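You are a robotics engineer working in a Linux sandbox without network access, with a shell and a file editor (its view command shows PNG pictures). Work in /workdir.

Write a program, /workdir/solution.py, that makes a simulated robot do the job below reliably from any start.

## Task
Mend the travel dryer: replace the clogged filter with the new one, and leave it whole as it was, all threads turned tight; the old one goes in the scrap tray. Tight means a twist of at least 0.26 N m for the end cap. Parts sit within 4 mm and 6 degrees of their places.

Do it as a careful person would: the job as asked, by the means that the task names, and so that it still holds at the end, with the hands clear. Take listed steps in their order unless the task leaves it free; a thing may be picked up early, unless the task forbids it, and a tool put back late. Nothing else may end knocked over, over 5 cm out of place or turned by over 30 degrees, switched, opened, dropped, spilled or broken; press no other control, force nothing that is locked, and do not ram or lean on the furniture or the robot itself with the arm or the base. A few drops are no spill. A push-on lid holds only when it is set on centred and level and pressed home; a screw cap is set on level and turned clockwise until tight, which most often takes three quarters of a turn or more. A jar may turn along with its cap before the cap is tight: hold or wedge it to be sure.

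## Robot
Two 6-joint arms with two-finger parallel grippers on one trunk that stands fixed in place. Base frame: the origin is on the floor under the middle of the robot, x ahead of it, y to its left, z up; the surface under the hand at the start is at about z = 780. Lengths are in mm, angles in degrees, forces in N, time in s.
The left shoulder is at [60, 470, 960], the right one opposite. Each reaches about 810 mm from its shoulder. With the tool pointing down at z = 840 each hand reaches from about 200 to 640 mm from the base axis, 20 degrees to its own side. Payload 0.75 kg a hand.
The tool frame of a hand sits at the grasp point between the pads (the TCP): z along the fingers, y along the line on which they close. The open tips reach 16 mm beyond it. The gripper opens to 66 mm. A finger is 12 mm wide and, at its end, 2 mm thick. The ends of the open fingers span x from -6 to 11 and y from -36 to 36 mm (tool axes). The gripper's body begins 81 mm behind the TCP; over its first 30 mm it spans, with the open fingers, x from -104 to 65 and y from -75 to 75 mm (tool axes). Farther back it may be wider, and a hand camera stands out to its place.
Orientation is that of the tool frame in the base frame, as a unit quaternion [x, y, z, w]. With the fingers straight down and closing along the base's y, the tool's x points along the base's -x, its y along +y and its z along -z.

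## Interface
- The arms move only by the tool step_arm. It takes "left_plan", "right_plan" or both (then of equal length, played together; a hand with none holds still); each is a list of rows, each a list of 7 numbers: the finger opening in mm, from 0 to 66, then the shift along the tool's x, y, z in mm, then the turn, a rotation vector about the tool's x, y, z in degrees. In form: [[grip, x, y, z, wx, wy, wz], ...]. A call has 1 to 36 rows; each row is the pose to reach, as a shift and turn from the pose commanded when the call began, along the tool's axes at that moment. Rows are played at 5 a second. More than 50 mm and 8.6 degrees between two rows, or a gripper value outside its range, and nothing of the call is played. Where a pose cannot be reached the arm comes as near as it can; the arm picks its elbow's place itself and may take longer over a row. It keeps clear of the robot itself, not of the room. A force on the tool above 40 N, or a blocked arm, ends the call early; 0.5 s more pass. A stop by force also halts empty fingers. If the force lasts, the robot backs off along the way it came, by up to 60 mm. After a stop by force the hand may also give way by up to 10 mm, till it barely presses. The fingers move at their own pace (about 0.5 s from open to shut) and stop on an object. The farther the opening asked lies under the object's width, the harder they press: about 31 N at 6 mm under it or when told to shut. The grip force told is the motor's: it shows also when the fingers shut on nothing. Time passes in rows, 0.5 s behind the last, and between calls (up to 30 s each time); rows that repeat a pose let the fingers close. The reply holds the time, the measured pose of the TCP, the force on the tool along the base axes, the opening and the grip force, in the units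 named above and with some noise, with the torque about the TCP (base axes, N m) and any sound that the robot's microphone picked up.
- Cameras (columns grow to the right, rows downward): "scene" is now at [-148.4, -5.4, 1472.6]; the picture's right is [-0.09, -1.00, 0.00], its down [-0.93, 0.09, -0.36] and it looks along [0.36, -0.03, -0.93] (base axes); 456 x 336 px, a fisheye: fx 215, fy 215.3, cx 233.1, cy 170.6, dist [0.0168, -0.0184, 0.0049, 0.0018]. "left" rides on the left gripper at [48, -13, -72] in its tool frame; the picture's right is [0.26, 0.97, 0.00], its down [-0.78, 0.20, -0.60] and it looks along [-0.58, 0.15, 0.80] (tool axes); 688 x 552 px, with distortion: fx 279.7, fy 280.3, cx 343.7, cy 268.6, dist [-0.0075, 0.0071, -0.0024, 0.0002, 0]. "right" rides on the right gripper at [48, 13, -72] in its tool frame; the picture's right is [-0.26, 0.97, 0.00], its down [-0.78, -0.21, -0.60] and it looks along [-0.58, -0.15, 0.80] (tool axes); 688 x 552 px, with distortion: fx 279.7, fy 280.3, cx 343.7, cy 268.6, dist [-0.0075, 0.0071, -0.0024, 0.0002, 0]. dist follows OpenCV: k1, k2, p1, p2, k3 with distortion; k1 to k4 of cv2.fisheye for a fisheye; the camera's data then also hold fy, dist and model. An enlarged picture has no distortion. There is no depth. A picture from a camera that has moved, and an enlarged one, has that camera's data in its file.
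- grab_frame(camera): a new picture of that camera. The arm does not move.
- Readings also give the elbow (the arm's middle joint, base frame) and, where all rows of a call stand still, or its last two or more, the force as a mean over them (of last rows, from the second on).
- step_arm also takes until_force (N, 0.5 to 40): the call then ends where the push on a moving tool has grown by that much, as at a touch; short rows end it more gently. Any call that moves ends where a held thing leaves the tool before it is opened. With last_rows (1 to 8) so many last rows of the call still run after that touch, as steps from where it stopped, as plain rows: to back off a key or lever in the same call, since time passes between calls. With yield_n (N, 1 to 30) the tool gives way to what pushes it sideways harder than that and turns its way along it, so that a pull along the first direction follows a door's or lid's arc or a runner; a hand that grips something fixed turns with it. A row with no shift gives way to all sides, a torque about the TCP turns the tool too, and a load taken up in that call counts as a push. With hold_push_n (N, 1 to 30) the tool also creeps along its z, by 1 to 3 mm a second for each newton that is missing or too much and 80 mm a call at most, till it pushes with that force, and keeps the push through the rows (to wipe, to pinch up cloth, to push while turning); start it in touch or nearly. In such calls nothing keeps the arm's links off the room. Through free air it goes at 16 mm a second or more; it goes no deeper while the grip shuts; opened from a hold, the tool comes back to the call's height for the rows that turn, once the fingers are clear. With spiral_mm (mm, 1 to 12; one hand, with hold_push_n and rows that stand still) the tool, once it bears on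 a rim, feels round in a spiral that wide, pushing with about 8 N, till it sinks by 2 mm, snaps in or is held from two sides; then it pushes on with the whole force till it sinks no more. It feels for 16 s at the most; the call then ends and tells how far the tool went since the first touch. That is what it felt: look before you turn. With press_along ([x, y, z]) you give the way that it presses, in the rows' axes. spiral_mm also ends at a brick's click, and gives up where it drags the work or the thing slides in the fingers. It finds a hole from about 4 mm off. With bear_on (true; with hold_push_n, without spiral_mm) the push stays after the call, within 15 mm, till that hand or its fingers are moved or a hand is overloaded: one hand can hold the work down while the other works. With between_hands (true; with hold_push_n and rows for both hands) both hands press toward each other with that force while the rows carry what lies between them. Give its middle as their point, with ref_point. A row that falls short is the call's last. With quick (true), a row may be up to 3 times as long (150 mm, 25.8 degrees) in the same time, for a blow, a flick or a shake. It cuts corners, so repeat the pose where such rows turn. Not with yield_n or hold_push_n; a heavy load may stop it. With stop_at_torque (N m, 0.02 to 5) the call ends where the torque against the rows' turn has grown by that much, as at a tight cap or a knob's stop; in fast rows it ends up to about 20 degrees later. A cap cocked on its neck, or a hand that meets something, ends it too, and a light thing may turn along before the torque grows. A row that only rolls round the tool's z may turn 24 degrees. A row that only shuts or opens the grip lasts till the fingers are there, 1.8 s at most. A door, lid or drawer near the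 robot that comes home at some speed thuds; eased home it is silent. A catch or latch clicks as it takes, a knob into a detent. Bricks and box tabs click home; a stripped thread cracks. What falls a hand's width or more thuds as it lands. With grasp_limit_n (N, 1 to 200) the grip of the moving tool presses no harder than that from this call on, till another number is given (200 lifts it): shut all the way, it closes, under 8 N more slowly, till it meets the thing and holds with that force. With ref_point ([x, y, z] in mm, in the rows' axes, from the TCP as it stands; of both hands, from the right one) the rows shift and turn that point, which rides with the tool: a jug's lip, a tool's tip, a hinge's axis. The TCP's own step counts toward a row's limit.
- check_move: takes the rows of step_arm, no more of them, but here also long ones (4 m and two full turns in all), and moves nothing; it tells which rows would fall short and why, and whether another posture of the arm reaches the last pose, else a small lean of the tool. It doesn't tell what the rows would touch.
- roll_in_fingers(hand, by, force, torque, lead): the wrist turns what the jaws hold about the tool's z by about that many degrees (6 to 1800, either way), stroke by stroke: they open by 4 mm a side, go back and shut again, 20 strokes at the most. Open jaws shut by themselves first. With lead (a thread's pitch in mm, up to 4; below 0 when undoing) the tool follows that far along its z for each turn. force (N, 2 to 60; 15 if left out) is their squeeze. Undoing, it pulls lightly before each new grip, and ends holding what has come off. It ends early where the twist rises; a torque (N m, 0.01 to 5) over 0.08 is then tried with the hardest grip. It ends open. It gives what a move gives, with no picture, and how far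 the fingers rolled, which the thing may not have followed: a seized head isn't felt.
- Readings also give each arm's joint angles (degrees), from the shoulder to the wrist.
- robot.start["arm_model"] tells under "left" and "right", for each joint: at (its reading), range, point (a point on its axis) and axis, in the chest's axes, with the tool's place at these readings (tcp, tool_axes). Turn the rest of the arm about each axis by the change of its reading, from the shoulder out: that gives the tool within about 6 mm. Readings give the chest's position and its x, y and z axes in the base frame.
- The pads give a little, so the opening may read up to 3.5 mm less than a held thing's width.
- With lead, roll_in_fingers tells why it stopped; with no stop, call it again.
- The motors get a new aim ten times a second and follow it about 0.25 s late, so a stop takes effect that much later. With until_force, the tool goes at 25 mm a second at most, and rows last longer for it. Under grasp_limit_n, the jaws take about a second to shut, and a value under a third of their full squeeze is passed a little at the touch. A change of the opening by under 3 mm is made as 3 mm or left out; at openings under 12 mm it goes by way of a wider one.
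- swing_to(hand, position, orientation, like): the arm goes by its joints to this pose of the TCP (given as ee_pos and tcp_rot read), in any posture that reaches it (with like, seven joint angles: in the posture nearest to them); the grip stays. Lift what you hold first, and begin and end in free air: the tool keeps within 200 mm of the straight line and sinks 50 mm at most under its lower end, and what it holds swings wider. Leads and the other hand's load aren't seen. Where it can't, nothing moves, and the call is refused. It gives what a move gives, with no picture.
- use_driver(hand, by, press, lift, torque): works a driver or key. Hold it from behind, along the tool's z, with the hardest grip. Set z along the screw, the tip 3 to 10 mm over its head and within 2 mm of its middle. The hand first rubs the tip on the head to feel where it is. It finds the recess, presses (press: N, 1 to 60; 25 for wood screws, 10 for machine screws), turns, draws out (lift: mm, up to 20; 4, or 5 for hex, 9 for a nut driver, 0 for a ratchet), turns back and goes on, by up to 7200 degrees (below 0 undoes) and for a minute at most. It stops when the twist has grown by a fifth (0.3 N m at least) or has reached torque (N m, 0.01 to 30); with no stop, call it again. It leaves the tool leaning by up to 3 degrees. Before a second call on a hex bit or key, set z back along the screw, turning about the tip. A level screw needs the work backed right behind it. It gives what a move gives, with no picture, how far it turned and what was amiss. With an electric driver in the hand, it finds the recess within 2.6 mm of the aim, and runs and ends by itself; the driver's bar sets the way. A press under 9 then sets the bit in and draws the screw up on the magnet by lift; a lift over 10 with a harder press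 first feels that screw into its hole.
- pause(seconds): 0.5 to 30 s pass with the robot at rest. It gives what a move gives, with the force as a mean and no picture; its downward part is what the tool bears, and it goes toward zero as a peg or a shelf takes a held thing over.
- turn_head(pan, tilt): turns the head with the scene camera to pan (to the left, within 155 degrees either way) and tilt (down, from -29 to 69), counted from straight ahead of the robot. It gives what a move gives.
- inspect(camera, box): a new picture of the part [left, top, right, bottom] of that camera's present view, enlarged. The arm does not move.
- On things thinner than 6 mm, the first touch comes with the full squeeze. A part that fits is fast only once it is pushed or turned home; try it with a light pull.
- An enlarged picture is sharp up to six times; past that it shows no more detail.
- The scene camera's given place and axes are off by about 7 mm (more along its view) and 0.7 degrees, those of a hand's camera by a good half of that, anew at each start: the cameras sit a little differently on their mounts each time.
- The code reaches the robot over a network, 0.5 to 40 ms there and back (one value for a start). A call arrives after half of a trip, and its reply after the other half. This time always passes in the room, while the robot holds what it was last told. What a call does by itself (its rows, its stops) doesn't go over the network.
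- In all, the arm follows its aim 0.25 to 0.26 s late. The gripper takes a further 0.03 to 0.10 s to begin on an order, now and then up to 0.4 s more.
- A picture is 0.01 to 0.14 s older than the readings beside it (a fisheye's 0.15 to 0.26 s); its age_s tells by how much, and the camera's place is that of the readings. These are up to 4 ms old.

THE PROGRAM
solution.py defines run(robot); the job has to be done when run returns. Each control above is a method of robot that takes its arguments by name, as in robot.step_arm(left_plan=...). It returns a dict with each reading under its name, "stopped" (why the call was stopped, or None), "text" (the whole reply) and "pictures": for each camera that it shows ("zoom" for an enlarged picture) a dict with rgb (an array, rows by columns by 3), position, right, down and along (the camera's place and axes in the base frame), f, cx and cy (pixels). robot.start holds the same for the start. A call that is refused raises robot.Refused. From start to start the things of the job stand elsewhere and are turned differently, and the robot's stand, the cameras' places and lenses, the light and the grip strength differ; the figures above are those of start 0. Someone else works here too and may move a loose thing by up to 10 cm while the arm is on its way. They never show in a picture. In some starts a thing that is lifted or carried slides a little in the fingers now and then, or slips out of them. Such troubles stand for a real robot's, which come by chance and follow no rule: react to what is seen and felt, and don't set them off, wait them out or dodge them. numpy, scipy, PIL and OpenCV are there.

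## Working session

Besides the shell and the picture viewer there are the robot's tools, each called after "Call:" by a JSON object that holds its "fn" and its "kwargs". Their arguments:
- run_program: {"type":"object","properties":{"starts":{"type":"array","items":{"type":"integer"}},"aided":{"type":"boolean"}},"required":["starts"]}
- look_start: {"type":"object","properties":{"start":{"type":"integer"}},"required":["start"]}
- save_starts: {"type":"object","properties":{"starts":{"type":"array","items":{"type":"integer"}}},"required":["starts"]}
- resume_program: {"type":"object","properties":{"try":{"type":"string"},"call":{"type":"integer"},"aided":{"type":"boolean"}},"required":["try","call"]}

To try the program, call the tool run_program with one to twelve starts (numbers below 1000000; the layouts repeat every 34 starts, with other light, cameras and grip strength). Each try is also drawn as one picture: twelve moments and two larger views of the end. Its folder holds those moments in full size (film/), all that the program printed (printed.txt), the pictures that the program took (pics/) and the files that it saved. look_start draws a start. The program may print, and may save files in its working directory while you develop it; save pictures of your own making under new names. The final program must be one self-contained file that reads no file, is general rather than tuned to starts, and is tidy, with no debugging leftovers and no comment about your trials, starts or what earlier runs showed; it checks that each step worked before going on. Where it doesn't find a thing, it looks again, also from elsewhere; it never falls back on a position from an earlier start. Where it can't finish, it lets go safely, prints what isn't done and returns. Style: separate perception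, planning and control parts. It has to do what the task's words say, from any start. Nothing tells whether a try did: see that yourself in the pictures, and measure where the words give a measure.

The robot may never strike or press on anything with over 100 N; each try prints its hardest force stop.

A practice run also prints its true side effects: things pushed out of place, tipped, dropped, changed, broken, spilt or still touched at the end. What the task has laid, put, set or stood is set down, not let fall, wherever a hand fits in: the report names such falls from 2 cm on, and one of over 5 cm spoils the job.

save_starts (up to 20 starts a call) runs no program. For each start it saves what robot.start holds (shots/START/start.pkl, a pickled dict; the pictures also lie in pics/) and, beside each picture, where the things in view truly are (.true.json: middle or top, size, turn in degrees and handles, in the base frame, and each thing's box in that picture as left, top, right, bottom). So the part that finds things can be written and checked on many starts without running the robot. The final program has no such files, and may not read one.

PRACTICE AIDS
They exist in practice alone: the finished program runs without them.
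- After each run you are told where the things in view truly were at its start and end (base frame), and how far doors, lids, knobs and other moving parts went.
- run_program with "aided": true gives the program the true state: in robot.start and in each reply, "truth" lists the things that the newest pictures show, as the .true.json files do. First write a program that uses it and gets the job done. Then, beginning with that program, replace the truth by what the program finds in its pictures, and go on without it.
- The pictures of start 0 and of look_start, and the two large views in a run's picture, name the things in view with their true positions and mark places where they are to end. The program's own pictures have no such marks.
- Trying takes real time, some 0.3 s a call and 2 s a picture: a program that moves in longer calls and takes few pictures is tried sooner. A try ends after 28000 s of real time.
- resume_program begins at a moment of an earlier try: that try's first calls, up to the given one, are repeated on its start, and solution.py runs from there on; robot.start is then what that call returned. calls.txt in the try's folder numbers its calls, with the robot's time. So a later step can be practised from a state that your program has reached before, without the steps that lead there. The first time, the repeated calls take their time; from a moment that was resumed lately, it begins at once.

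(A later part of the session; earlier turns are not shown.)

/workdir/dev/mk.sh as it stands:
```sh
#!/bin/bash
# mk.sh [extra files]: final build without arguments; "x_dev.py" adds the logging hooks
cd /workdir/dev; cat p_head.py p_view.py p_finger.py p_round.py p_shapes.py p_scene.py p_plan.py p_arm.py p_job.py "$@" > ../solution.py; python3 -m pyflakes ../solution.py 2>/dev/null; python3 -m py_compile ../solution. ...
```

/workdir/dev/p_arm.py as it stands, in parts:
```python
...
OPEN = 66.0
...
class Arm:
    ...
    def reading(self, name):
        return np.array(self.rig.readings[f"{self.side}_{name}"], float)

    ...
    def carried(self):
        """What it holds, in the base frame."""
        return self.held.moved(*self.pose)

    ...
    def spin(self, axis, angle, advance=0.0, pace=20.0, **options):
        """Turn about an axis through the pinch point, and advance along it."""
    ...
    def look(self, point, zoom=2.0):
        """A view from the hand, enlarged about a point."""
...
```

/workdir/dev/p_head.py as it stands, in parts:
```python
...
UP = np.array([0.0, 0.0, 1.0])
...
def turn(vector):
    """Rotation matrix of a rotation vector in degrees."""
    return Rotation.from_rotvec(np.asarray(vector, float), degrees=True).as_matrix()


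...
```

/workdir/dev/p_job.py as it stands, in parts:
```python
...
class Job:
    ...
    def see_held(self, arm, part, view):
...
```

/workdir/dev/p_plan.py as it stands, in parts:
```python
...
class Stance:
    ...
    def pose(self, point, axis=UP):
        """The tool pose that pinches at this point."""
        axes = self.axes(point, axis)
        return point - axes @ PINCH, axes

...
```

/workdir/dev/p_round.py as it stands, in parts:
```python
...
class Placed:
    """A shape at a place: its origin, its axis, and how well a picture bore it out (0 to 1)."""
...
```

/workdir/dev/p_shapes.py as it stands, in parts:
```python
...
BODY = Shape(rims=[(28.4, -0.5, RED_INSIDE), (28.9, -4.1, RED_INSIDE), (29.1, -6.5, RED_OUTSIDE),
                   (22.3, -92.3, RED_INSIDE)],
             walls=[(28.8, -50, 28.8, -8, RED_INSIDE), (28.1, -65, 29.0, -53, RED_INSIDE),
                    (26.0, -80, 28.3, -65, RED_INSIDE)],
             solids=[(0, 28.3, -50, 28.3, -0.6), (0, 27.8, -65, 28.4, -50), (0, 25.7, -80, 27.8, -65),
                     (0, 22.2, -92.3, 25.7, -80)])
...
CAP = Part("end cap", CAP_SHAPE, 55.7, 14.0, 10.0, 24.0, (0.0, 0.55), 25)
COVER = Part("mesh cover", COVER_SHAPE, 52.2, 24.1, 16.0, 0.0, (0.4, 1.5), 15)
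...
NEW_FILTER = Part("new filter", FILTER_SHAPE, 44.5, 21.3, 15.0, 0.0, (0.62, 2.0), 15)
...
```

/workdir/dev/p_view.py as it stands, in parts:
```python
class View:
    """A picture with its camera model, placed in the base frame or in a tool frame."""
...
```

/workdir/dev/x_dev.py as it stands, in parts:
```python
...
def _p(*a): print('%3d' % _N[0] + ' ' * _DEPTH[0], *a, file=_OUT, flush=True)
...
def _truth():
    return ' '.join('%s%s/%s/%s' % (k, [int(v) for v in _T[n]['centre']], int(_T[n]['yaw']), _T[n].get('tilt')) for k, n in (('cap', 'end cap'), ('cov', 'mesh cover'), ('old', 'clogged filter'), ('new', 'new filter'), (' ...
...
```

```bash
cd /workdir; sed -n '118,215p' runs/015_start2/dev.txt | grep -v '^ *[0-9]* *[<>] \(reach\|lift\|take\)\|tilt \[[^]]*\]$' | sed 's/ M \[[^,]*,[^,]*,/ Mz/; s/  */ /g' | cut -c1-175
```

```text
186 #29 see_held q0.83 [312.4 232.5 813.6] d [-0.4 0.2 0.3] tilt [0. 0.2] tool [ 5.6 -0.1 22.6] [-0. 19.5]
186 > put_on left new filter 20
190 #30 see_held q0.82 [ 310.5 80.3 1008.9] d [ 0.1 -0. 0.1] tilt [-0.2 -0.5] tool [ 5.5 -0. 22.5] [-0. 19.4]
190 #30 see_dryer q0.68 [320.6 78.3 918.1] d [11.5 -3.9 -4.8] tilt [-0.7 -0.3] tool [ 29.6 7. 110.4] [ 0.4 19.1]
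195 creep True err [0.7 0.4 0.5] 0.2 l t245 [319.7 81.5 987.2] F [0.3, -0.8, 1.0] Mz 0.0] w 44.9 12.8 sw-0
196 #31 see_held q0.83 [321.1 79.3 964.3] d [ 0. -0.1 0.2] tilt [-0.6 -0.3] tool [ 5.3 -0.1 22.4] [ 0. 19.3]
196 #31 see_dryer q0.70 [320. 78.8 918.2] d [-0.6 0.5 0.1] tilt [-0.7 -0.3] tool [21.3 -1.2 65.7] [ 0. 19.1]
199 creep True err [-1.8 -0. -1. ] 0.2 l t248 [316.6 81.5 972.6] F [-0.2, -2.2, 1.5] Mz 0.01] w 44.9 13.0 sw0
205 creep True err [0.2 1. 0.6] 0.3 l t254 [318.8 82.2 944.7] F [0.2, 0.3, 0.8] Mz 0.0] w 44.9 12.4 sw-0
206 ! stopped in row 4 (left hand): the force on the tool changed by as much as was asked; the commanded pose now lies on the row's line, as far along as the tool got
206 touch_down 25.0 4.0 l t255 [318.3 82.9 941.1] F [-1.7, 1.0, -0.4] Mz 0.0] w 44.9 13.0 sw-0 
207 #32 see_held q0.72 [319.6 80.8 918. ] d [-0.1 0.2 -0.2] tilt [-0.5 -0.3] tool [ 5.6 -0. 22.5] [-0.1 19.5]
207 #32 see_dryer q0.65 [319.6 80.3 917.9] d [-0.4 1.4 -0.3] tilt [-0.8 -0.4] tool [ 5.2 -0.3 22.8] [ 0. 19.2]
207 < put_on 0.10779899202840357 cap[286,348,788]/-147/0 cov[300,476,792]/-114/0 old[324,-219,795]/-103/0 new[315,75,931]/-89/0 dry[323,14,872]/-82/0
210 #33 see_dryer q0.56 [320.1 78.5 919. ] d [ 0.4 -1.8 1.1] tilt [-0.8 -0.4] tool [13.2 -1.4 60.2] [ 0.1 17.4]
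210 #33 see_part q0.69 [320.7 77.7 918.3] d [ 0.7 -0.8 -0.7] tilt [-0.8 -0.5] tool [12.4 -1.3 61.2] [ 0.1 17.4]
210 < fit cap[286,348,788]/-147/0 cov[300,476,792]/-114/0 old[324,-219,795]/-103/0 new[315,73,931]/-89/0 dry[323,14,872]/-82/0
210 > fit mesh cover
214 #34 see_part q0.77 [301.2 470.2 780. ] d [ 0.5 -0.2 -0.2] tilt [-0.8 -1.2] tool [22.9 -4.6 86.9] [-1. 18.7]
219 creep True err [ 0.2 -0.5 -0.5] 0.4 l t270 [300.4 473.5 825.9] F [0.0, 0.5, 2.8] Mz -0.02] w 65.8 0.1 sw-91
220 #35 see_part q0.74 [300.4 469.9 780.7] d [-0.8 -0.3 0.8] tilt [-1.1 -1.2] tool [12.8 -1.2 43.4] [ 0.3 19.9]
225 creep True err [-0.2 -1.1 0.8] 0.4 l t275 [299.7 472.4 805.9] F [0.3, 0.7, 3.0] Mz -0.04] w 65.8 0.0 sw-91
226 shut 15.0 l t277 [299. 471.9 804.5] F [0.6, 0.4, 1.5] Mz -0.04] w 52.4 12.7 sw-91 cap[286,348,788]/-147/0 cov[
228 #36 see_held q0.81 [291.9 468. 811.4] d [-0.1 0.3 0.6] tilt [-1.7 -0.1] tool [ 6.8 -0.1 22.2] [ 0.1 19.9]
228 > put_on left mesh cover 20
230 spin -90.2 l t283 [ 293.6 470.2 1037.6] F [0.5, -0.4, -3.2] Mz 0.04] w 52.4 12.9 sw0 
233 #37 see_held q0.76 [ 319.4 75.5 1004. ] d [-0. 0.1 -0.2] tilt [-1.1 -0.6] tool [ 7. -0.1 22.3] [ 0.1 20.1]
233 #37 see_dryer q0.56 [320.1 77.6 917.9] d [ 0. -0.9 -1.1] tilt [-0.7 -0.3] tool [ 39.6 1.5 102.1] [ 0.2 20.6]
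239 creep True err [ 0.2 0.9 -0.7] 0.2 l t293 [319.3 80.2 986.1] F [1.2, -1.7, 1.2] Mz -0.02] w 52.4 12.2 sw0
240 #38 see_held q0.84 [320. 79. 962.9] d [-0. -0.1 0.2] tilt [-0.7 -0.3] tool [ 6.9 -0.1 22.2] [ 0.2 20. ]
240 #38 see_dryer q0.52 [320. 78.7 919. ] d [-0.1 1.1 1.1] tilt [-0.6 -0.3] tool [22.3 -0.4 63.4] [ 0.2 20. ]
243 creep True err [-1. 0.9 0.8] 0.5 l t297 [318. 81.2 975.4] F [-1.1, 2.6, -0.4] Mz 0.04] w 52.4 12.9 sw0
251 creep True err [-0.4 0.7 -1.7] 0.2 l t304 [318.8 80.6 943.4] F [-0.2, 0.7, 1.2] Mz -0.04] w 52.4 12.1 sw-0
252 ! stopped in row 4 (left hand): the force on the tool changed by as much as was asked; the commanded pose now lies on the row's line, as far along as the tool got
252 touch_down 25.0 4.0 l t306 [319.9 79.1 940.4] F [0.2, 0.9, 1.2] Mz 0.02] w 52.4 12.4 sw0 
253 #39 see_held q0.68 [320.7 77.8 917.4] d [ 0. -0. 0.1] tilt [-0.8 -0.4] tool [ 6.8 -0.1 22.1] [ 0.2 20. ]
253 #39 see_dryer q0.65 [319.7 79.3 917.9] d [-0.3 0.7 -1. ] tilt [-0.7 -0.4] tool [ 8.3 -0.1 20.9] [ 0.2 20.1]
253 < put_on -0.6053998039813976 cap[286,348,788]/-147/0 cov[315,73,932]/-80/0 old[324,-219,795]/-103/0 new[315,73,931]/-89/0 dry[323,14,872]/-82/0
256 #40 see_dryer q0.54 [320.2 78.5 918.4] d [ 0.5 -0.8 0.4] tilt [-0.8 -0.4] tool [18.9 -0.4 59.6] [ 0.1 18. ]
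256 #40 see_part q0.71 [321.2 77.2 917.1] d [ 1. -1.3 -1.2] tilt [-0.7 -0.4] tool [17.7 -0.3 61.4] [ 0.1 18. ]
256 < fit cap[286,348,788]/-147/0 cov[315,73,932]/-80/0 old[324,-219,795]/-103/0 new[315,73,931]/-89/0 dry[323,14,872]/-82/0
256 > screw_on
256 > strokes
256 < strokes 
260 #41 see_part q0.70 [286.5 351.1 781.3] d [ 1.2 -0.3 0.3] tilt [-0.6 -0.7] tool [-32.6 -1.1 83.5] [ 0.2 -0.7]
265 creep True err [-0.1 -0.7 0.5] 0.5 l t320 [285.9 350.9 822.7] F [0.2, -0.1, 2.1] Mz -0.01] w 66.0 0.1 sw0
266 #42 see_part q0.72 [285.5 351.2 781. ] d [-1. 0.1 -0.3] tilt [-0.5 -0.3] tool [ 1.5 0.2 41.7] [0.2 0.9]
272 creep True err [-0.7 0.3 0.2] 0.3 l t326 [284.7 351.7 800.2] F [0.1, 0.5, 2.0] Mz 0.02] w 66.0 0.1 sw0
273 shut 12.0 l t328 [283.8 351.4 799.1] F [0.7, 0.6, 0.3] Mz 0.04] w 56.4 9.4 sw0 cap[285,347,788]/-147/0 cov[
275 #43 see_held q0.72 [280.7 352.9 809.8] d [-0.4 0.3 0.2] tilt [0.1 0.3] tool [-1. 0.1 18. ] [-0.2 -0.4]
275 > put_on left end cap 0
279 #44 see_held q0.72 [ 321. 78. 1003.2] d [-0.2 -0.2 0. ] tilt [-1.1 -0.5] tool [-1. -0.2 18. ] [-0.1 -0.4]
279 #44 see_dryer q0.48 [320.9 77.6 923. ] d [ 0.7 -1. 4.6] tilt [-0.3 -0. ] tool [-0.3 -0.1 98.1] [-0.1 0.5]
283 creep True err [-1.4 0.4 0.2] 0.6 l t339 [319.1 79.1 986.6] F [0.8, -1.8, 1.1] Mz -0.01] w 56.4 9.3 sw-0
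284 #45 see_held q0.68 [319.5 78.3 968.7] d [0.2 0.1 0. ] tilt [-0. 0.3] tool [-1.1 0.1 17.9] [-0.1 -0.5]
284 #45 see_dryer q0.45 [320.5 78.4 923.1] d [-0.4 0.8 0.2] tilt [-0.2 -0.1] tool [-2. 1.2 63.4] [-0.4 -0.9]
288 creep True err [-0.5 -0.1 -0.5] 0.2 l t344 [319.3 79.2 973.1] F [1.7, -2.8, 1.3] Mz -0.03] w 56.4 10.0 sw0
289 ! stopped in row 4 (left hand): the force on the tool changed by as much as was asked; the commanded pose now lies on the row's line, as far along as the tool got
289 touch_down 25.0 4.0 l t345 [319.9 79.7 968.3] F [-1.5, 1.9, -1.8] Mz -0.01] w 56.4 9.4 sw0 
290 #46 see_held q0.69 [320.2 79.1 950.6] d [-0.4 0.3 0.2] tilt [-0.5 -0.3] tool [-0.7 -0.1 17.7] [ 0.2 -0.7]
290 #46 see_dryer q0.52 [320.5 78.7 920.8] d [ 0. 0.3 -2.4] tilt [-0.7 -0.6] tool [-1.2 -0.2 47.5] [ 0.1 -0.9]
290 < put_on 29.801424633888228 cap[315,73,958]/-176/0 cov[315,73,932]/-80/0 old[324,-219,795]/-103/0 new[315,73,931]/-89/0 dry[323,13,872]/-83/0
291 ! stopped in row 9 (left hand): the held thing left the tool; the commanded pose is now the measured one
291 spin 150.0 l t348 [319.1 76.2 969.3] F [-1.0, 1.6, 0.1] Mz -0.02] w 46.6 10.0 sw149 
292 ! stopped in row 6 (left hand): the held thing left the tool; the commanded pose is now the measured one
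292 spin -300.0 -1.7 12.0 l t351 [308.4 70.7 971.3] F [-3.2, 3.3, 1.8] Mz 0.05] w 18.1 0.6 sw92 
294 spin -91.9 l t354 [297.1 63.6 975.6] F [-4.9, 1.1, 1.7] Mz 0.03] w 65.0 0.0 sw1 
295 #47 see_cap q0.17 [306.2 70.8 956.7] d [-2.7 0.1 3.1] tilt [-0.4 -0.3] tool [ 1.9 12. 18.6] [-1.5 0.6]
295 #47 see_dryer q0.09 [325.8 79.6 922.1] d [5.3 0.9 1.3] tilt [-1.3 -0.4] tool [-0. 34.2 52.6] [-1.2 -0.2]
295 RAISED screw_on NotThere('the dryer')
295 RAISED do NotThere('the dryer')
295 Traceback (most recent call last):
 File "solution.py", line 1189, in run
 try: _run(robot)
 ~~~~^^^^^^^
 File "solution.py", line 1130, in run
 Job(robot).do()
 ~~~~~~~~~~~~~^^
 File "solution.py", line 1169, in w
 try: r = fn(self, *a, **k)
 ~~^^^^^^^^^^^^^^^
 File "solution.py", line 1124, in do
 self.screw_on()
 ~~~~~~~~~~~~~^^
 File "solution.py", line 1169, in w
 try: r = fn(self, *a, **k)
```

```bash
cd /workdir
python3 dev/ov.py 015_start2 .65 3 45 46 47; grep -n "" runs/015_start2/calls.txt | sed -n '289,293p' | cut -c1-200
```

```text
289:289 345.0 s step_arm
290:290 345.0 s inspect
291:291 348.2 s step_arm
292:292 350.7 s step_arm
293:293 352.5 s step_arm
```

View /tmp/v.png

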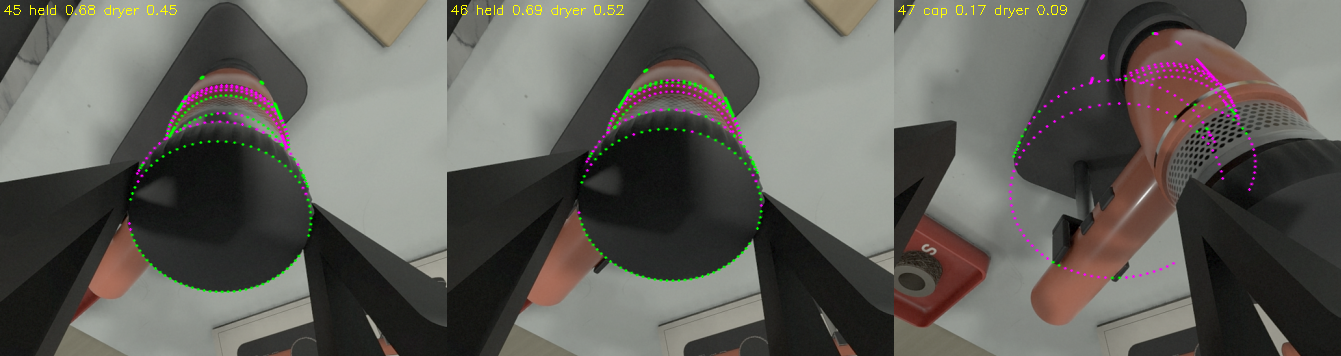

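```bash
cd /workdir; cat >> dev/x_dev.py <<'E'
def _resume(robot, fitted, dryer, tilt, cams):
    """rebuild a Job for resume_program: cams = log.pkl of the original run"""
    j = Job(robot); j.fitted = fitted; j.dryer = Placed(BODY, dryer, UP); j.handle = np.array([0, -1., 0])
    for s, a in j.arms.items():
        pos, tv = cams[s]; pic = dict(rgb=np.zeros((552, 688, 3)), position=pos, f=279.7, fy=280.3, cx=343.7, cy=268.6, dist=[-0.0075, 0.0071, -0.0024, 0.0002, 0])
        k = 1 if s == 'left' else -1
        a.camera = View(pic, pos, Rotation.from_matrix([[.26 * k, .97, 0], [-.78, .2 * k, -.6], [-.58, .15 * k, .8]]).as_matrix()); a.camera_turn = turn(tv); a.tilt = np.array(tilt, float)
        a.opening = 0.0 if a.reading('grip_force') > 3 else OPEN
    return j
E
cat > dev/y1.py <<'E'
def _run(robot):
    j = _resume(robot, [NEW_FILTER, COVER], [320.5, 78.7, 920.8], [-.1, -2.2, 0], dict(left=([53.4, -9.8, -71.9], [.03, -.09, .11]), right=([51.1, 10.7, -71.2], [-.27, .1, -.2])))
    a = j.arms['left']; a.held = Placed(CAP.shape, [-.7, 0, 17.7], -UP)
    for k in range(8):
        a.spin(UP, 19); v = a.look(a.carried.origin)
        try: j.see_held(a, CAP, v)
        except Trouble as e: _p(e)
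        _p(_truth())
E
dev/mk.sh x_dev.py y1.py
```

```text
(no output)
```

Call:
{"fn": "resume_program", "kwargs": {"try": "015_start2", "call": 290, "aided": true}}

```text
start 2: the program ran to its end; ended at 354 s after 16 calls; force stops 0; side effects: td cap is still touched; picture: runs/016_start2/film.png
truly, at the start (base frame, mm): dryer stand middle [321.0, 34.0, 838.0], turned -83.0 degrees; cordless travel dryer middle [323.0, 14.0, 872.0], turned -83.0 degrees; new filter middle [316.0, 223.0, 799.0], turned -76.0 degrees; mesh cover middle [316.0, 73.0, 932.0], turned -83.0 degrees; end cap middle [316.0, 73.0, 952.0], turned -83.0 degrees; scrap tray top [319.0, -218.0, 784.0], turned -89.0 degrees; scrap tray middle [319.0, -218.0, 793.0], turned -89.0 degrees; filter board middle [316.0, 223.0, 784.0], turned -76.0 degrees
truly, at the end (base frame, mm): dryer stand middle [320.0, 33.0, 838.0], turned -82.0 degrees; cordless travel dryer middle [323.0, 10.0, 873.0], turned -80.0 degrees; new filter middle [311.0, 67.0, 935.0], turned -86.0 degrees; mesh cover middle [310.0, 67.0, 936.0], turned -78.0 degrees; end cap middle [311.0, 66.0, 962.0], turned -172.0 degrees; clogged filter middle [324.0, -219.0, 795.0], turned -103.0 degrees; scrap tray top [319.0, -218.0, 784.0], turned -89.0 degrees; filter board middle [316.0, 223.0, 784.0], turned -76.0 degrees; scrap tray middle [319.0, -218.0, 793.0], turned -89.0 degrees; tail comb middle [245.0, -570.0, 759.0], turned -82.0 degrees; dryer leaflet middle [669.0, 24.0, 913.0], turned -105.0 degrees; hairbrush middle [574.0, 340.0, 796.0], turned 1.0 degrees
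```

```bash
cd /workdir; cat > dev/sh.sh <<'E'
#!/bin/bash
# sh.sh RUN [from,to] [width]: compact dev.txt
sed -n "${2:-1,\$}p" /workdir/runs/$1/dev.txt | grep -v '^ *[0-9]* *[<>] \(reach\|lift\|take\|strokes\)\|tilt \[[^]]*\]$\|^ *File\|^ *[~^]*$' | sed 's/ M \[[^,]*,[^,]*,/ Mz/; s/  */ /g; s/; the commanded pose.*//; s/the force on the tool changed by as much as was asked/touch/' | cut -c1-${3:-170}
E
chmod +x dev/sh.sh; dev/sh.sh 016_start2 | sed 's/old\[.*dry/dry/'
```

```text
 1 spin 19.0 l t346 [317.9 78.2 968.2] F [0.4, 0.4, -0.2] Mz -0.21] w 55.6 10.0 sw18 
 2 #0 see_held q0.70 [318. 78.1 950.6] d [-0.4 0.3 0.1] tilt [-0. -0.8] tool [-0.2 -0. 17.6] [-0.4 -1.1]
 2 cap[313,73,958]/-173/1 cov[313,72,932]/-79/1 new[313,72,931]/-88/1 dry[323,13,872]/-82/1
 3 spin 19.0 l t348 [317. 77.8 968.4] F [0.8, 0.3, -0.3] Mz -0.31] w 56.4 12.3 sw36 
 4 #1 see_held q0.73 [316.3 78.2 951.1] d [-0.8 0.4 0.3] tilt [ 0. -1.3] tool [ 0.7 0.1 17.3] [-0.4 -1.7]
 4 cap[312,73,958]/-173/1 cov[312,72,932]/-79/1 new[312,72,931]/-87/1 dry[323,13,872]/-81/1
 5 spin 19.0 l t349 [316.1 77.4 968.4] F [-0.8, -0.2, -1.9] Mz -0.29] w 55.8 10.3 sw55 
 6 #2 see_held q0.72 [315.8 77.5 951.3] d [ 0.5 -0.1 0.2] tilt [ 0.1 -1.5] tool [ 0.2 -0. 17.1] [ 0.1 -2.1]
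 6 cap[311,72,958]/-173/2 cov[311,72,933]/-79/2 new[311,72,931]/-87/2 dry[323,13,872]/-81/2
 7 spin 19.0 l t350 [315.1 76.8 968.1] F [0.6, -1.5, 0.3] Mz -0.26] w 55.9 10.7 sw75 
 8 #3 see_held q0.74 [313.4 76.3 951.3] d [-1.3 -0.5 0.3] tilt [ 0.5 -2.4] tool [ 1.6 -0.1 16.8] [ 0.6 -3. ]
 8 cap[309,71,959]/-172/3 cov[309,71,933]/-78/3 new[309,72,932]/-86/3 dry[323,13,872]/-80/3
 9 spin 19.0 l t351 [316.1 77.9 968.4] F [-0.9, 1.3, -1.4] Mz -0.31] w 56.4 12.0 sw93 
 10 #4 see_held q0.76 [312.5 75.4 951.7] d [-2.2 -1.6 0.2] tilt [ 0.6 -2.8] tool [ 4.3 -0.1 16.7] [ 1.7 -2.8]
 10 cap[308,71,959]/-172/3 cov[308,71,933]/-77/3 new[309,71,932]/-86/3 dry[323,13,872]/-80/3
 11 spin 19.0 l t352 [318.7 80.4 968.2] F [0.0, 1.6, 4.0] Mz -0.35] w 55.5 9.8 sw112 
 12 #5 see_held q0.71 [313.8 73.1 952.8] d [-2.4 -3.9 1.3] tilt [ 1. -2.5] tool [ 8.8 -0.3 15.4] [ 2.3 -2.1]
 12 cap[309,69,960]/-172/3 cov[308,69,934]/-77/3 new[309,69,933]/-86/3 dry[323,12,873]/-80/3
 13 spin 19.0 l t353 [318.4 81.3 968.4] F [-0.1, 2.3, 0.2] Mz -0.15] w 55.4 9.0 sw132 
 14 #6 see_held q0.73 [315.9 70.3 955. ] d [-0.4 -2.6 2.1] tilt [ 1.7 -1.6] tool [11.4 -0.6 13.3] [ 2.1 -1.5]
 14 cap[310,66,962]/-172/3 cov[309,67,936]/-78/3 new[310,67,935]/-86/3 dry[323,10,873]/-80/3
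 15 spin 19.0 l t354 [316.6 79.7 968.2] F [-1.7, 3.0, 2.5] Mz -0.42] w 55.6 11.2 sw150 
 16 #7 see_held q0.72 [316.6 70.4 954.8] d [-1. 1.9 0. ] tilt [ 1.8 -1.2] tool [ 9.5 0.3 13.3] [ 1.9 -0.9]
 16 cap[311,66,962]/-172/3 cov[310,67,936]/-78/3 new[311,67,935]/-86/3 dry[323,10,873]/-80/3
```

```bash
cd /workdir; ls; ls dev; wc -l dev/*.py
```

```text
__pycache__
dev
pics
runs
shots
solution.py
start0
tab.py
base.py
fing.pkl
fing0.py
fing1.py
lg.py
mk.sh
mkx.sh
mont.py
ov.py
p_arm.py
p_finger.py
p_head.py
p_job.py
p_plan.py
p_round.py
p_scene.py
p_shapes.py
p_view.py
sh.sh
t1.py
t2.py
t3.py
t4.py
t5.py
t6.py
t7.py
t8.py
tl.py
truth.py
x1.py
x2.py
x3.py
x4.py
x5.py
x6.py
x7.py
x_base.py
x_dev.py
y1.py
    33 dev/base.py
    17 dev/fing0.py
    90 dev/fing1.py
     7 dev/lg.py
    13 dev/mont.py
    21 dev/ov.py
   187 dev/p_arm.py
    66 dev/p_finger.py
    38 dev/p_head.py
   291 dev/p_job.py
   113 dev/p_plan.py
   152 dev/p_round.py
   120 dev/p_scene.py
    51 dev/p_shapes.py
   112 dev/p_view.py
    16 dev/t1.py
    19 dev/t2.py
    19 dev/t3.py
    68 dev/t4.py
    63 dev/t5.py
    13 dev/t6.py
    12 dev/t7.py
    29 dev/t8.py
    28 dev/tl.py
     7 dev/truth.py
    22 dev/x1.py
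    24 dev/x2.py
    11 dev/x3.py
    22 dev/x4.py
    36 dev/x5.py
    11 dev/x6.py
     5 dev/x7.py
    91 dev/x_base.py
    70 dev/x_dev.py
     8 dev/y1.py
  1885 total
```

```bash
cd /workdir/dev; cat p_job.py
```

```text
PITCH = 2.0
TIGHT = 0.40


class NotThere(Trouble):
    """A thing isn't where it was."""


class Job:
    def __init__(self, robot):
        self.rig = Rig(robot)
        self.arms = {side: Arm(self.rig, side) for side in SHOULDERS}
        self.fitted = [OLD_FILTER, COVER, CAP]
        self.loose = {}
        self.top = self.dryer = self.handle = self.tray = None
        self.scene_error = np.zeros(3)

    @property
    def obstacles(self):
        return dryer_obstacle(self.dryer, self.handle)

    # Looking over the table

    def withdraw(self, arm):
        rest = SHOULDERS[arm.side] * [0, 0.85, 0] + [290, 0, TABLE + 280]
        if np.linalg.norm(arm.pose[0] - rest) > 30:
            arm.travel(rest, Stance(arm.side, -10).axes(rest))

    def survey(self):
        for arm in self.arms.values():
            self.withdraw(arm)
        self.rig.call("turn_head", pan=4, tilt=52)
        wide = View(self.rig.picture("scene"))
        tiles = [View(self.rig.picture("scene", wide.project([390, y, TABLE + 20]), np.full(2, 120), wide.size))
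                 for y in (-280, 60, 400)]
        self.top = TopView(tiles, (160, -500), (680, 620))

    def prepare(self):
        self.survey()
        for arm in self.arms.values():
            arm.calibrate()
        self.dryer = find_dryer(self.top, self.fitted)
        self.handle = find_handle(self.top, self.dryer)
        self.tray = find_tray(self.top)
        self.loose[NEW_FILTER] = find_part(self.top, NEW_FILTER)
        seen_from_above = self.dryer.origin.copy()
        arm = self.arms["left"]
        arm.travel(*Stance("left", 0).vantage(self.dryer.at(35)))
        self.see_dryer(arm, arm.look(self.dryer.origin), 40, True)
        self.scene_error = (seen_from_above - self.dryer.origin) * [1, 1, 0]
        self.tray = self.tray - self.scene_error
        self.loose[NEW_FILTER].origin -= self.scene_error

    # Looking from a hand

    def see_dryer(self, arm, view, radius, learn=False):
        guess = Placed(dryer_shape(self.fitted), self.dryer.origin, UP if learn else self.dryer.axis)
        fit = locate(view, guess, radius, min(radius, 15), 4 if learn else 1.5)
        if fit.quality < 0.3:
            raise NotThere("the dryer")
        self.dryer = arm.learn_tilt(fit) if learn else fit

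    def whereabouts(self, part):
        if part in self.fitted:
            return Placed(part.shape, self.dryer.at(part.seat), self.dryer.axis)
        return self.loose[part]

    def see_part(self, arm, part, radius):
        view = arm.look(self.whereabouts(part).at(part.height / 2))
        first = radius > 15
        if part in self.fitted:
            self.see_dryer(arm, view, radius, first)
            return self.whereabouts(part) if first else locate(view, self.whereabouts(part), 3, 4, 1.0)
        fit = locate(view, self.loose[part], radius, min(radius, 15), 2)
        if fit.quality < 0.35:
            raise NotThere(f"the {part.name}")
        self.loose[part] = fit
        return fit

    def see_held(self, arm, part, view):
        if abs(arm.width - part.width) > 4:
            raise Trouble(f"the {part.name} has slipped out")
        fit = locate(view, arm.carried, 6, 6, 5)
        if fit.quality < 0.3:
            raise Trouble(f"the {part.name} isn't seen in the fingers")
        arm.held = fit.relative_to(*arm.pose)
        view.blockers.append(fit)

    # Taking and putting

    def reach_round(self, arm, stance, part):
        """Bring the open fingers round a part. Returns the part as seen from near by."""
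        for _ in range(3):
            aimed = self.whereabouts(part).at(part.pinch)
            arm.travel(*stance.vantage(aimed))
            seen = self.see_part(arm, part, 35)
            if np.linalg.norm((seen.at(part.pinch) - aimed)[:2]) < 15:
                break
        arm.go(*stance.pose(seen.at(part.pinch + 36), seen.axis))
        arm.creep(*stance.pose(seen.at(part.pinch + 22), seen.axis))
        seen = self.see_part(arm, part, 6)
        if not arm.creep(*stance.pose(seen.at(part.pinch), seen.axis)):
            raise Trouble(f"the fingers don't get round the {part.name}")
        return seen

    def grip(self, arm, part, seen, squeeze=None):
        arm.shut(squeeze or part.squeeze)
        if abs(arm.width - part.width) > 4:
            raise Trouble(f"the fingers missed the {part.name}")
        arm.held = seen.relative_to(*arm.pose)
        arm.held.origin[1] = 0.0

    def lift(self, arm, part):
        tcp, axes = arm.pose
        if part in self.fitted:
            arm.creep(tcp + self.dryer.axis * (THREAD_TOP + 6 - part.seat), axes)
            self.fitted.remove(part)
        else:
            del self.loose[part]
        arm.rise(arm.pose[0][2] + 35)
        self.see_held(arm, part, arm.look(arm.carried.at(part.height / 2)))

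    def take(self, part, target):
        source = self.whereabouts(part).at(part.pinch)
        stance = plan_carry(source, target + part.pinch * UP, self.obstacles)
        if stance is None:
            raise Trouble(f"no hand can carry the {part.name} there")
        arm = self.use(stance.side)
        self.grip(arm, part, self.reach_round(arm, stance, part))
        self.lift(arm, part)
        return arm, stance.lean

    def use(self, side):
        for other in self.arms.values():
            if other.side != side:
                self.withdraw(other)
        return self.arms[side]

    def holding_pose(self, arm, stance, origin, axis):
        """The tool pose, near the stance's, that puts the held part's underside here and its axis this way."""
        axes = stance.axes(origin, axis)
        axes = turn(swing(axes @ arm.held.axis, axis)) @ axes
        return origin - axes @ arm.held.origin, axes

    def set_down(self, arm, part, lean, spot):
        stance = rated_stance(arm.side, lean, spot + part.pinch * UP, self.obstacles)[1]
        arm.travel(*self.holding_pose(arm, stance, spot + 40 * UP, UP))
        self.see_held(arm, part, arm.look(arm.carried.at(part.height / 2)))
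        arm.move(*self.holding_pose(arm, stance, spot + 18 * UP, UP), 8)
        arm.touch_down(50, 4)
        standing = arm.carried
        arm.open(min(part.width + 14, OPEN))
        self.loose[part] = standing
        arm.rise(arm.pose[0][2] + 50)
        arm.open()
        self.see_part(arm, part, 8)

    def parking(self, side, lean, part):
        taken = [place.origin + self.scene_error for place in self.loose.values()]
        for spot in parking_spots(self.top, self.dryer, taken):
            spot = spot - self.scene_error
            rating = rated_stance(side, lean, spot + part.pinch * UP, self.obstacles)
            if rating and rating[0] > -10:
                return spot
        return None

    def put_on(self, arm, part, lean):
        """Bring the held part over the spigot and down onto its seat. It is still held afterwards."""
        stance = Stance(arm.side, lean)
        arm.travel(*self.holding_pose(arm, stance, self.dryer.at(THREAD_TOP + 50), self.dryer.axis))
        for radius, height in ((35, THREAD_TOP + 14), (5, THREAD_TOP + 1)):
            view = arm.look((arm.carried.origin + self.dryer.origin) / 2, 1.7)
            self.see_held(arm, part, view)
            self.see_dryer(arm, view, radius)
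            if radius > 15:
                arm.go(*self.holding_pose(arm, stance, self.dryer.at(height + 15), self.dryer.axis))
            arm.creep(*self.holding_pose(arm, stance, self.dryer.at(height), self.dryer.axis))
        if part is not CAP:
            arm.creep(*self.holding_pose(arm, stance, self.dryer.at(part.seat + 3), self.dryer.axis))
        arm.touch_down(25, 4)
        view = arm.look(self.dryer.at(15), 1.7)
        self.see_held(arm, part, view)
        self.see_dryer(arm, view, 5)
        return (arm.carried.origin - self.dryer.origin) @ self.dryer.axis

    def fit(self, part):
        arm, lean = self.take(part, self.dryer.at(part.seat))
        height = self.put_on(arm, part, lean)
        if height > part.seat + 3.5:
            raise Trouble(f"the {part.name} doesn't go home")
        arm.open()
        self.fitted.append(part)
        arm.rise(arm.pose[0][2] + 50)
        self.see_part(arm, part, 6)

    # The cap

    def strokes(self):
        tilts = {side: arm.correction(self.dryer.origin) for side, arm in self.arms.items()}
        stance, sweep = plan_strokes(self.dryer.at(CAP.seat + CAP.pinch), tilts)
        return self.use(stance.side), stance, sweep

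    def see_cap(self, arm, cap):
        view = arm.look(cap.origin)
        cap = locate(view, Placed(CAP.shape, cap.origin, cap.axis), 5, 5, 2)
        view.blockers.append(cap)
        self.fitted.remove(CAP)
        self.see_dryer(arm, view, 4)
        self.fitted.append(CAP)
        return cap

    def realign(self, arm, stance, cap):
        goal, axes = stance.pose(cap.at(CAP.pinch), self.dryer.axis)
        error = goal - arm.pose[0]
        if np.linalg.norm(error[:2]) > 2.2 or error[2] > 2.0:
            arm.go(goal + 25 * UP, axes)
        if goal[2] < arm.pose[0][2] - 1.5:
            arm.creep(goal, axes)

    def unscrew(self):
        arm, stance, sweep = self.strokes()
        wound = Stance(stance.side, stance.lean, -sweep)
        cap = self.reach_round(arm, stance, CAP)
        arm.spin(cap.axis, -sweep)
        turned = 0
        while True:
            cap = self.see_cap(arm, cap)
            self.realign(arm, wound, cap)
            self.grip(arm, CAP, cap)
            arm.spin(self.dryer.axis, 2 * sweep, PITCH * sweep / 180)
            turned += 2 * sweep
            if turned >= 1300:
                break
            arm.open()
            arm.spin(self.dryer.axis, -2 * sweep)
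        self.lift(arm, CAP)
        self.set_down(arm, CAP, stance.lean, self.parking(arm.side, stance.lean, CAP))

    def twist(self, arm):
        return float(arm.reading("moment") @ self.dryer.axis)

    def screw_on(self):
        arm, stance, sweep = self.strokes()
        wound = Stance(stance.side, stance.lean, sweep)
        source = self.loose[CAP].at(CAP.pinch)
        self.grip(arm, CAP, self.reach_round(arm, rated_stance(arm.side, stance.lean, source, self.obstacles)[1], CAP), 12)
        self.lift(arm, CAP)
        self.put_on(arm, CAP, stance.lean)
        self.fitted.append(CAP)
        arm.spin(self.dryer.axis, sweep)
        for _ in range(int(1800 / (2 * sweep))):
            stopped = arm.spin(self.dryer.axis, -2 * sweep, -PITCH * sweep / 180, 12, stop_at_torque=0.15)
            cap = arm.carried
            arm.open()
            if stopped:
                break
            arm.spin(self.dryer.axis, 2 * sweep)
            cap = self.see_cap(arm, cap)
            self.realign(arm, wound, cap)
            self.grip(arm, CAP, cap, 12)
        arm.spin(self.dryer.axis, -arm.swivel)
        cap = self.see_cap(arm, cap)
        self.realign(arm, stance, cap)
        self.grip(arm, CAP, cap, 40)
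        for _ in range(30):
            arm.spin(self.dryer.axis, -2)
            if self.twist(arm) > TIGHT:
                break
        arm.open()
        self.see_cap(arm, cap)
        arm.rise(arm.pose[0][2] + 50)

    def do(self):
        self.prepare()
        self.unscrew()
        spot = self.parking("left", 20, COVER)
        arm, lean = self.take(COVER, spot)
        self.set_down(arm, COVER, lean, spot)
        arm, lean = self.take(OLD_FILTER, self.tray)
        self.set_down(arm, OLD_FILTER, lean, self.tray)
        self.fit(NEW_FILTER)
        self.fit(COVER)
        self.screw_on()
        for arm in self.arms.values():
            self.withdraw(arm)


def run(robot):
    Job(robot).do()
```

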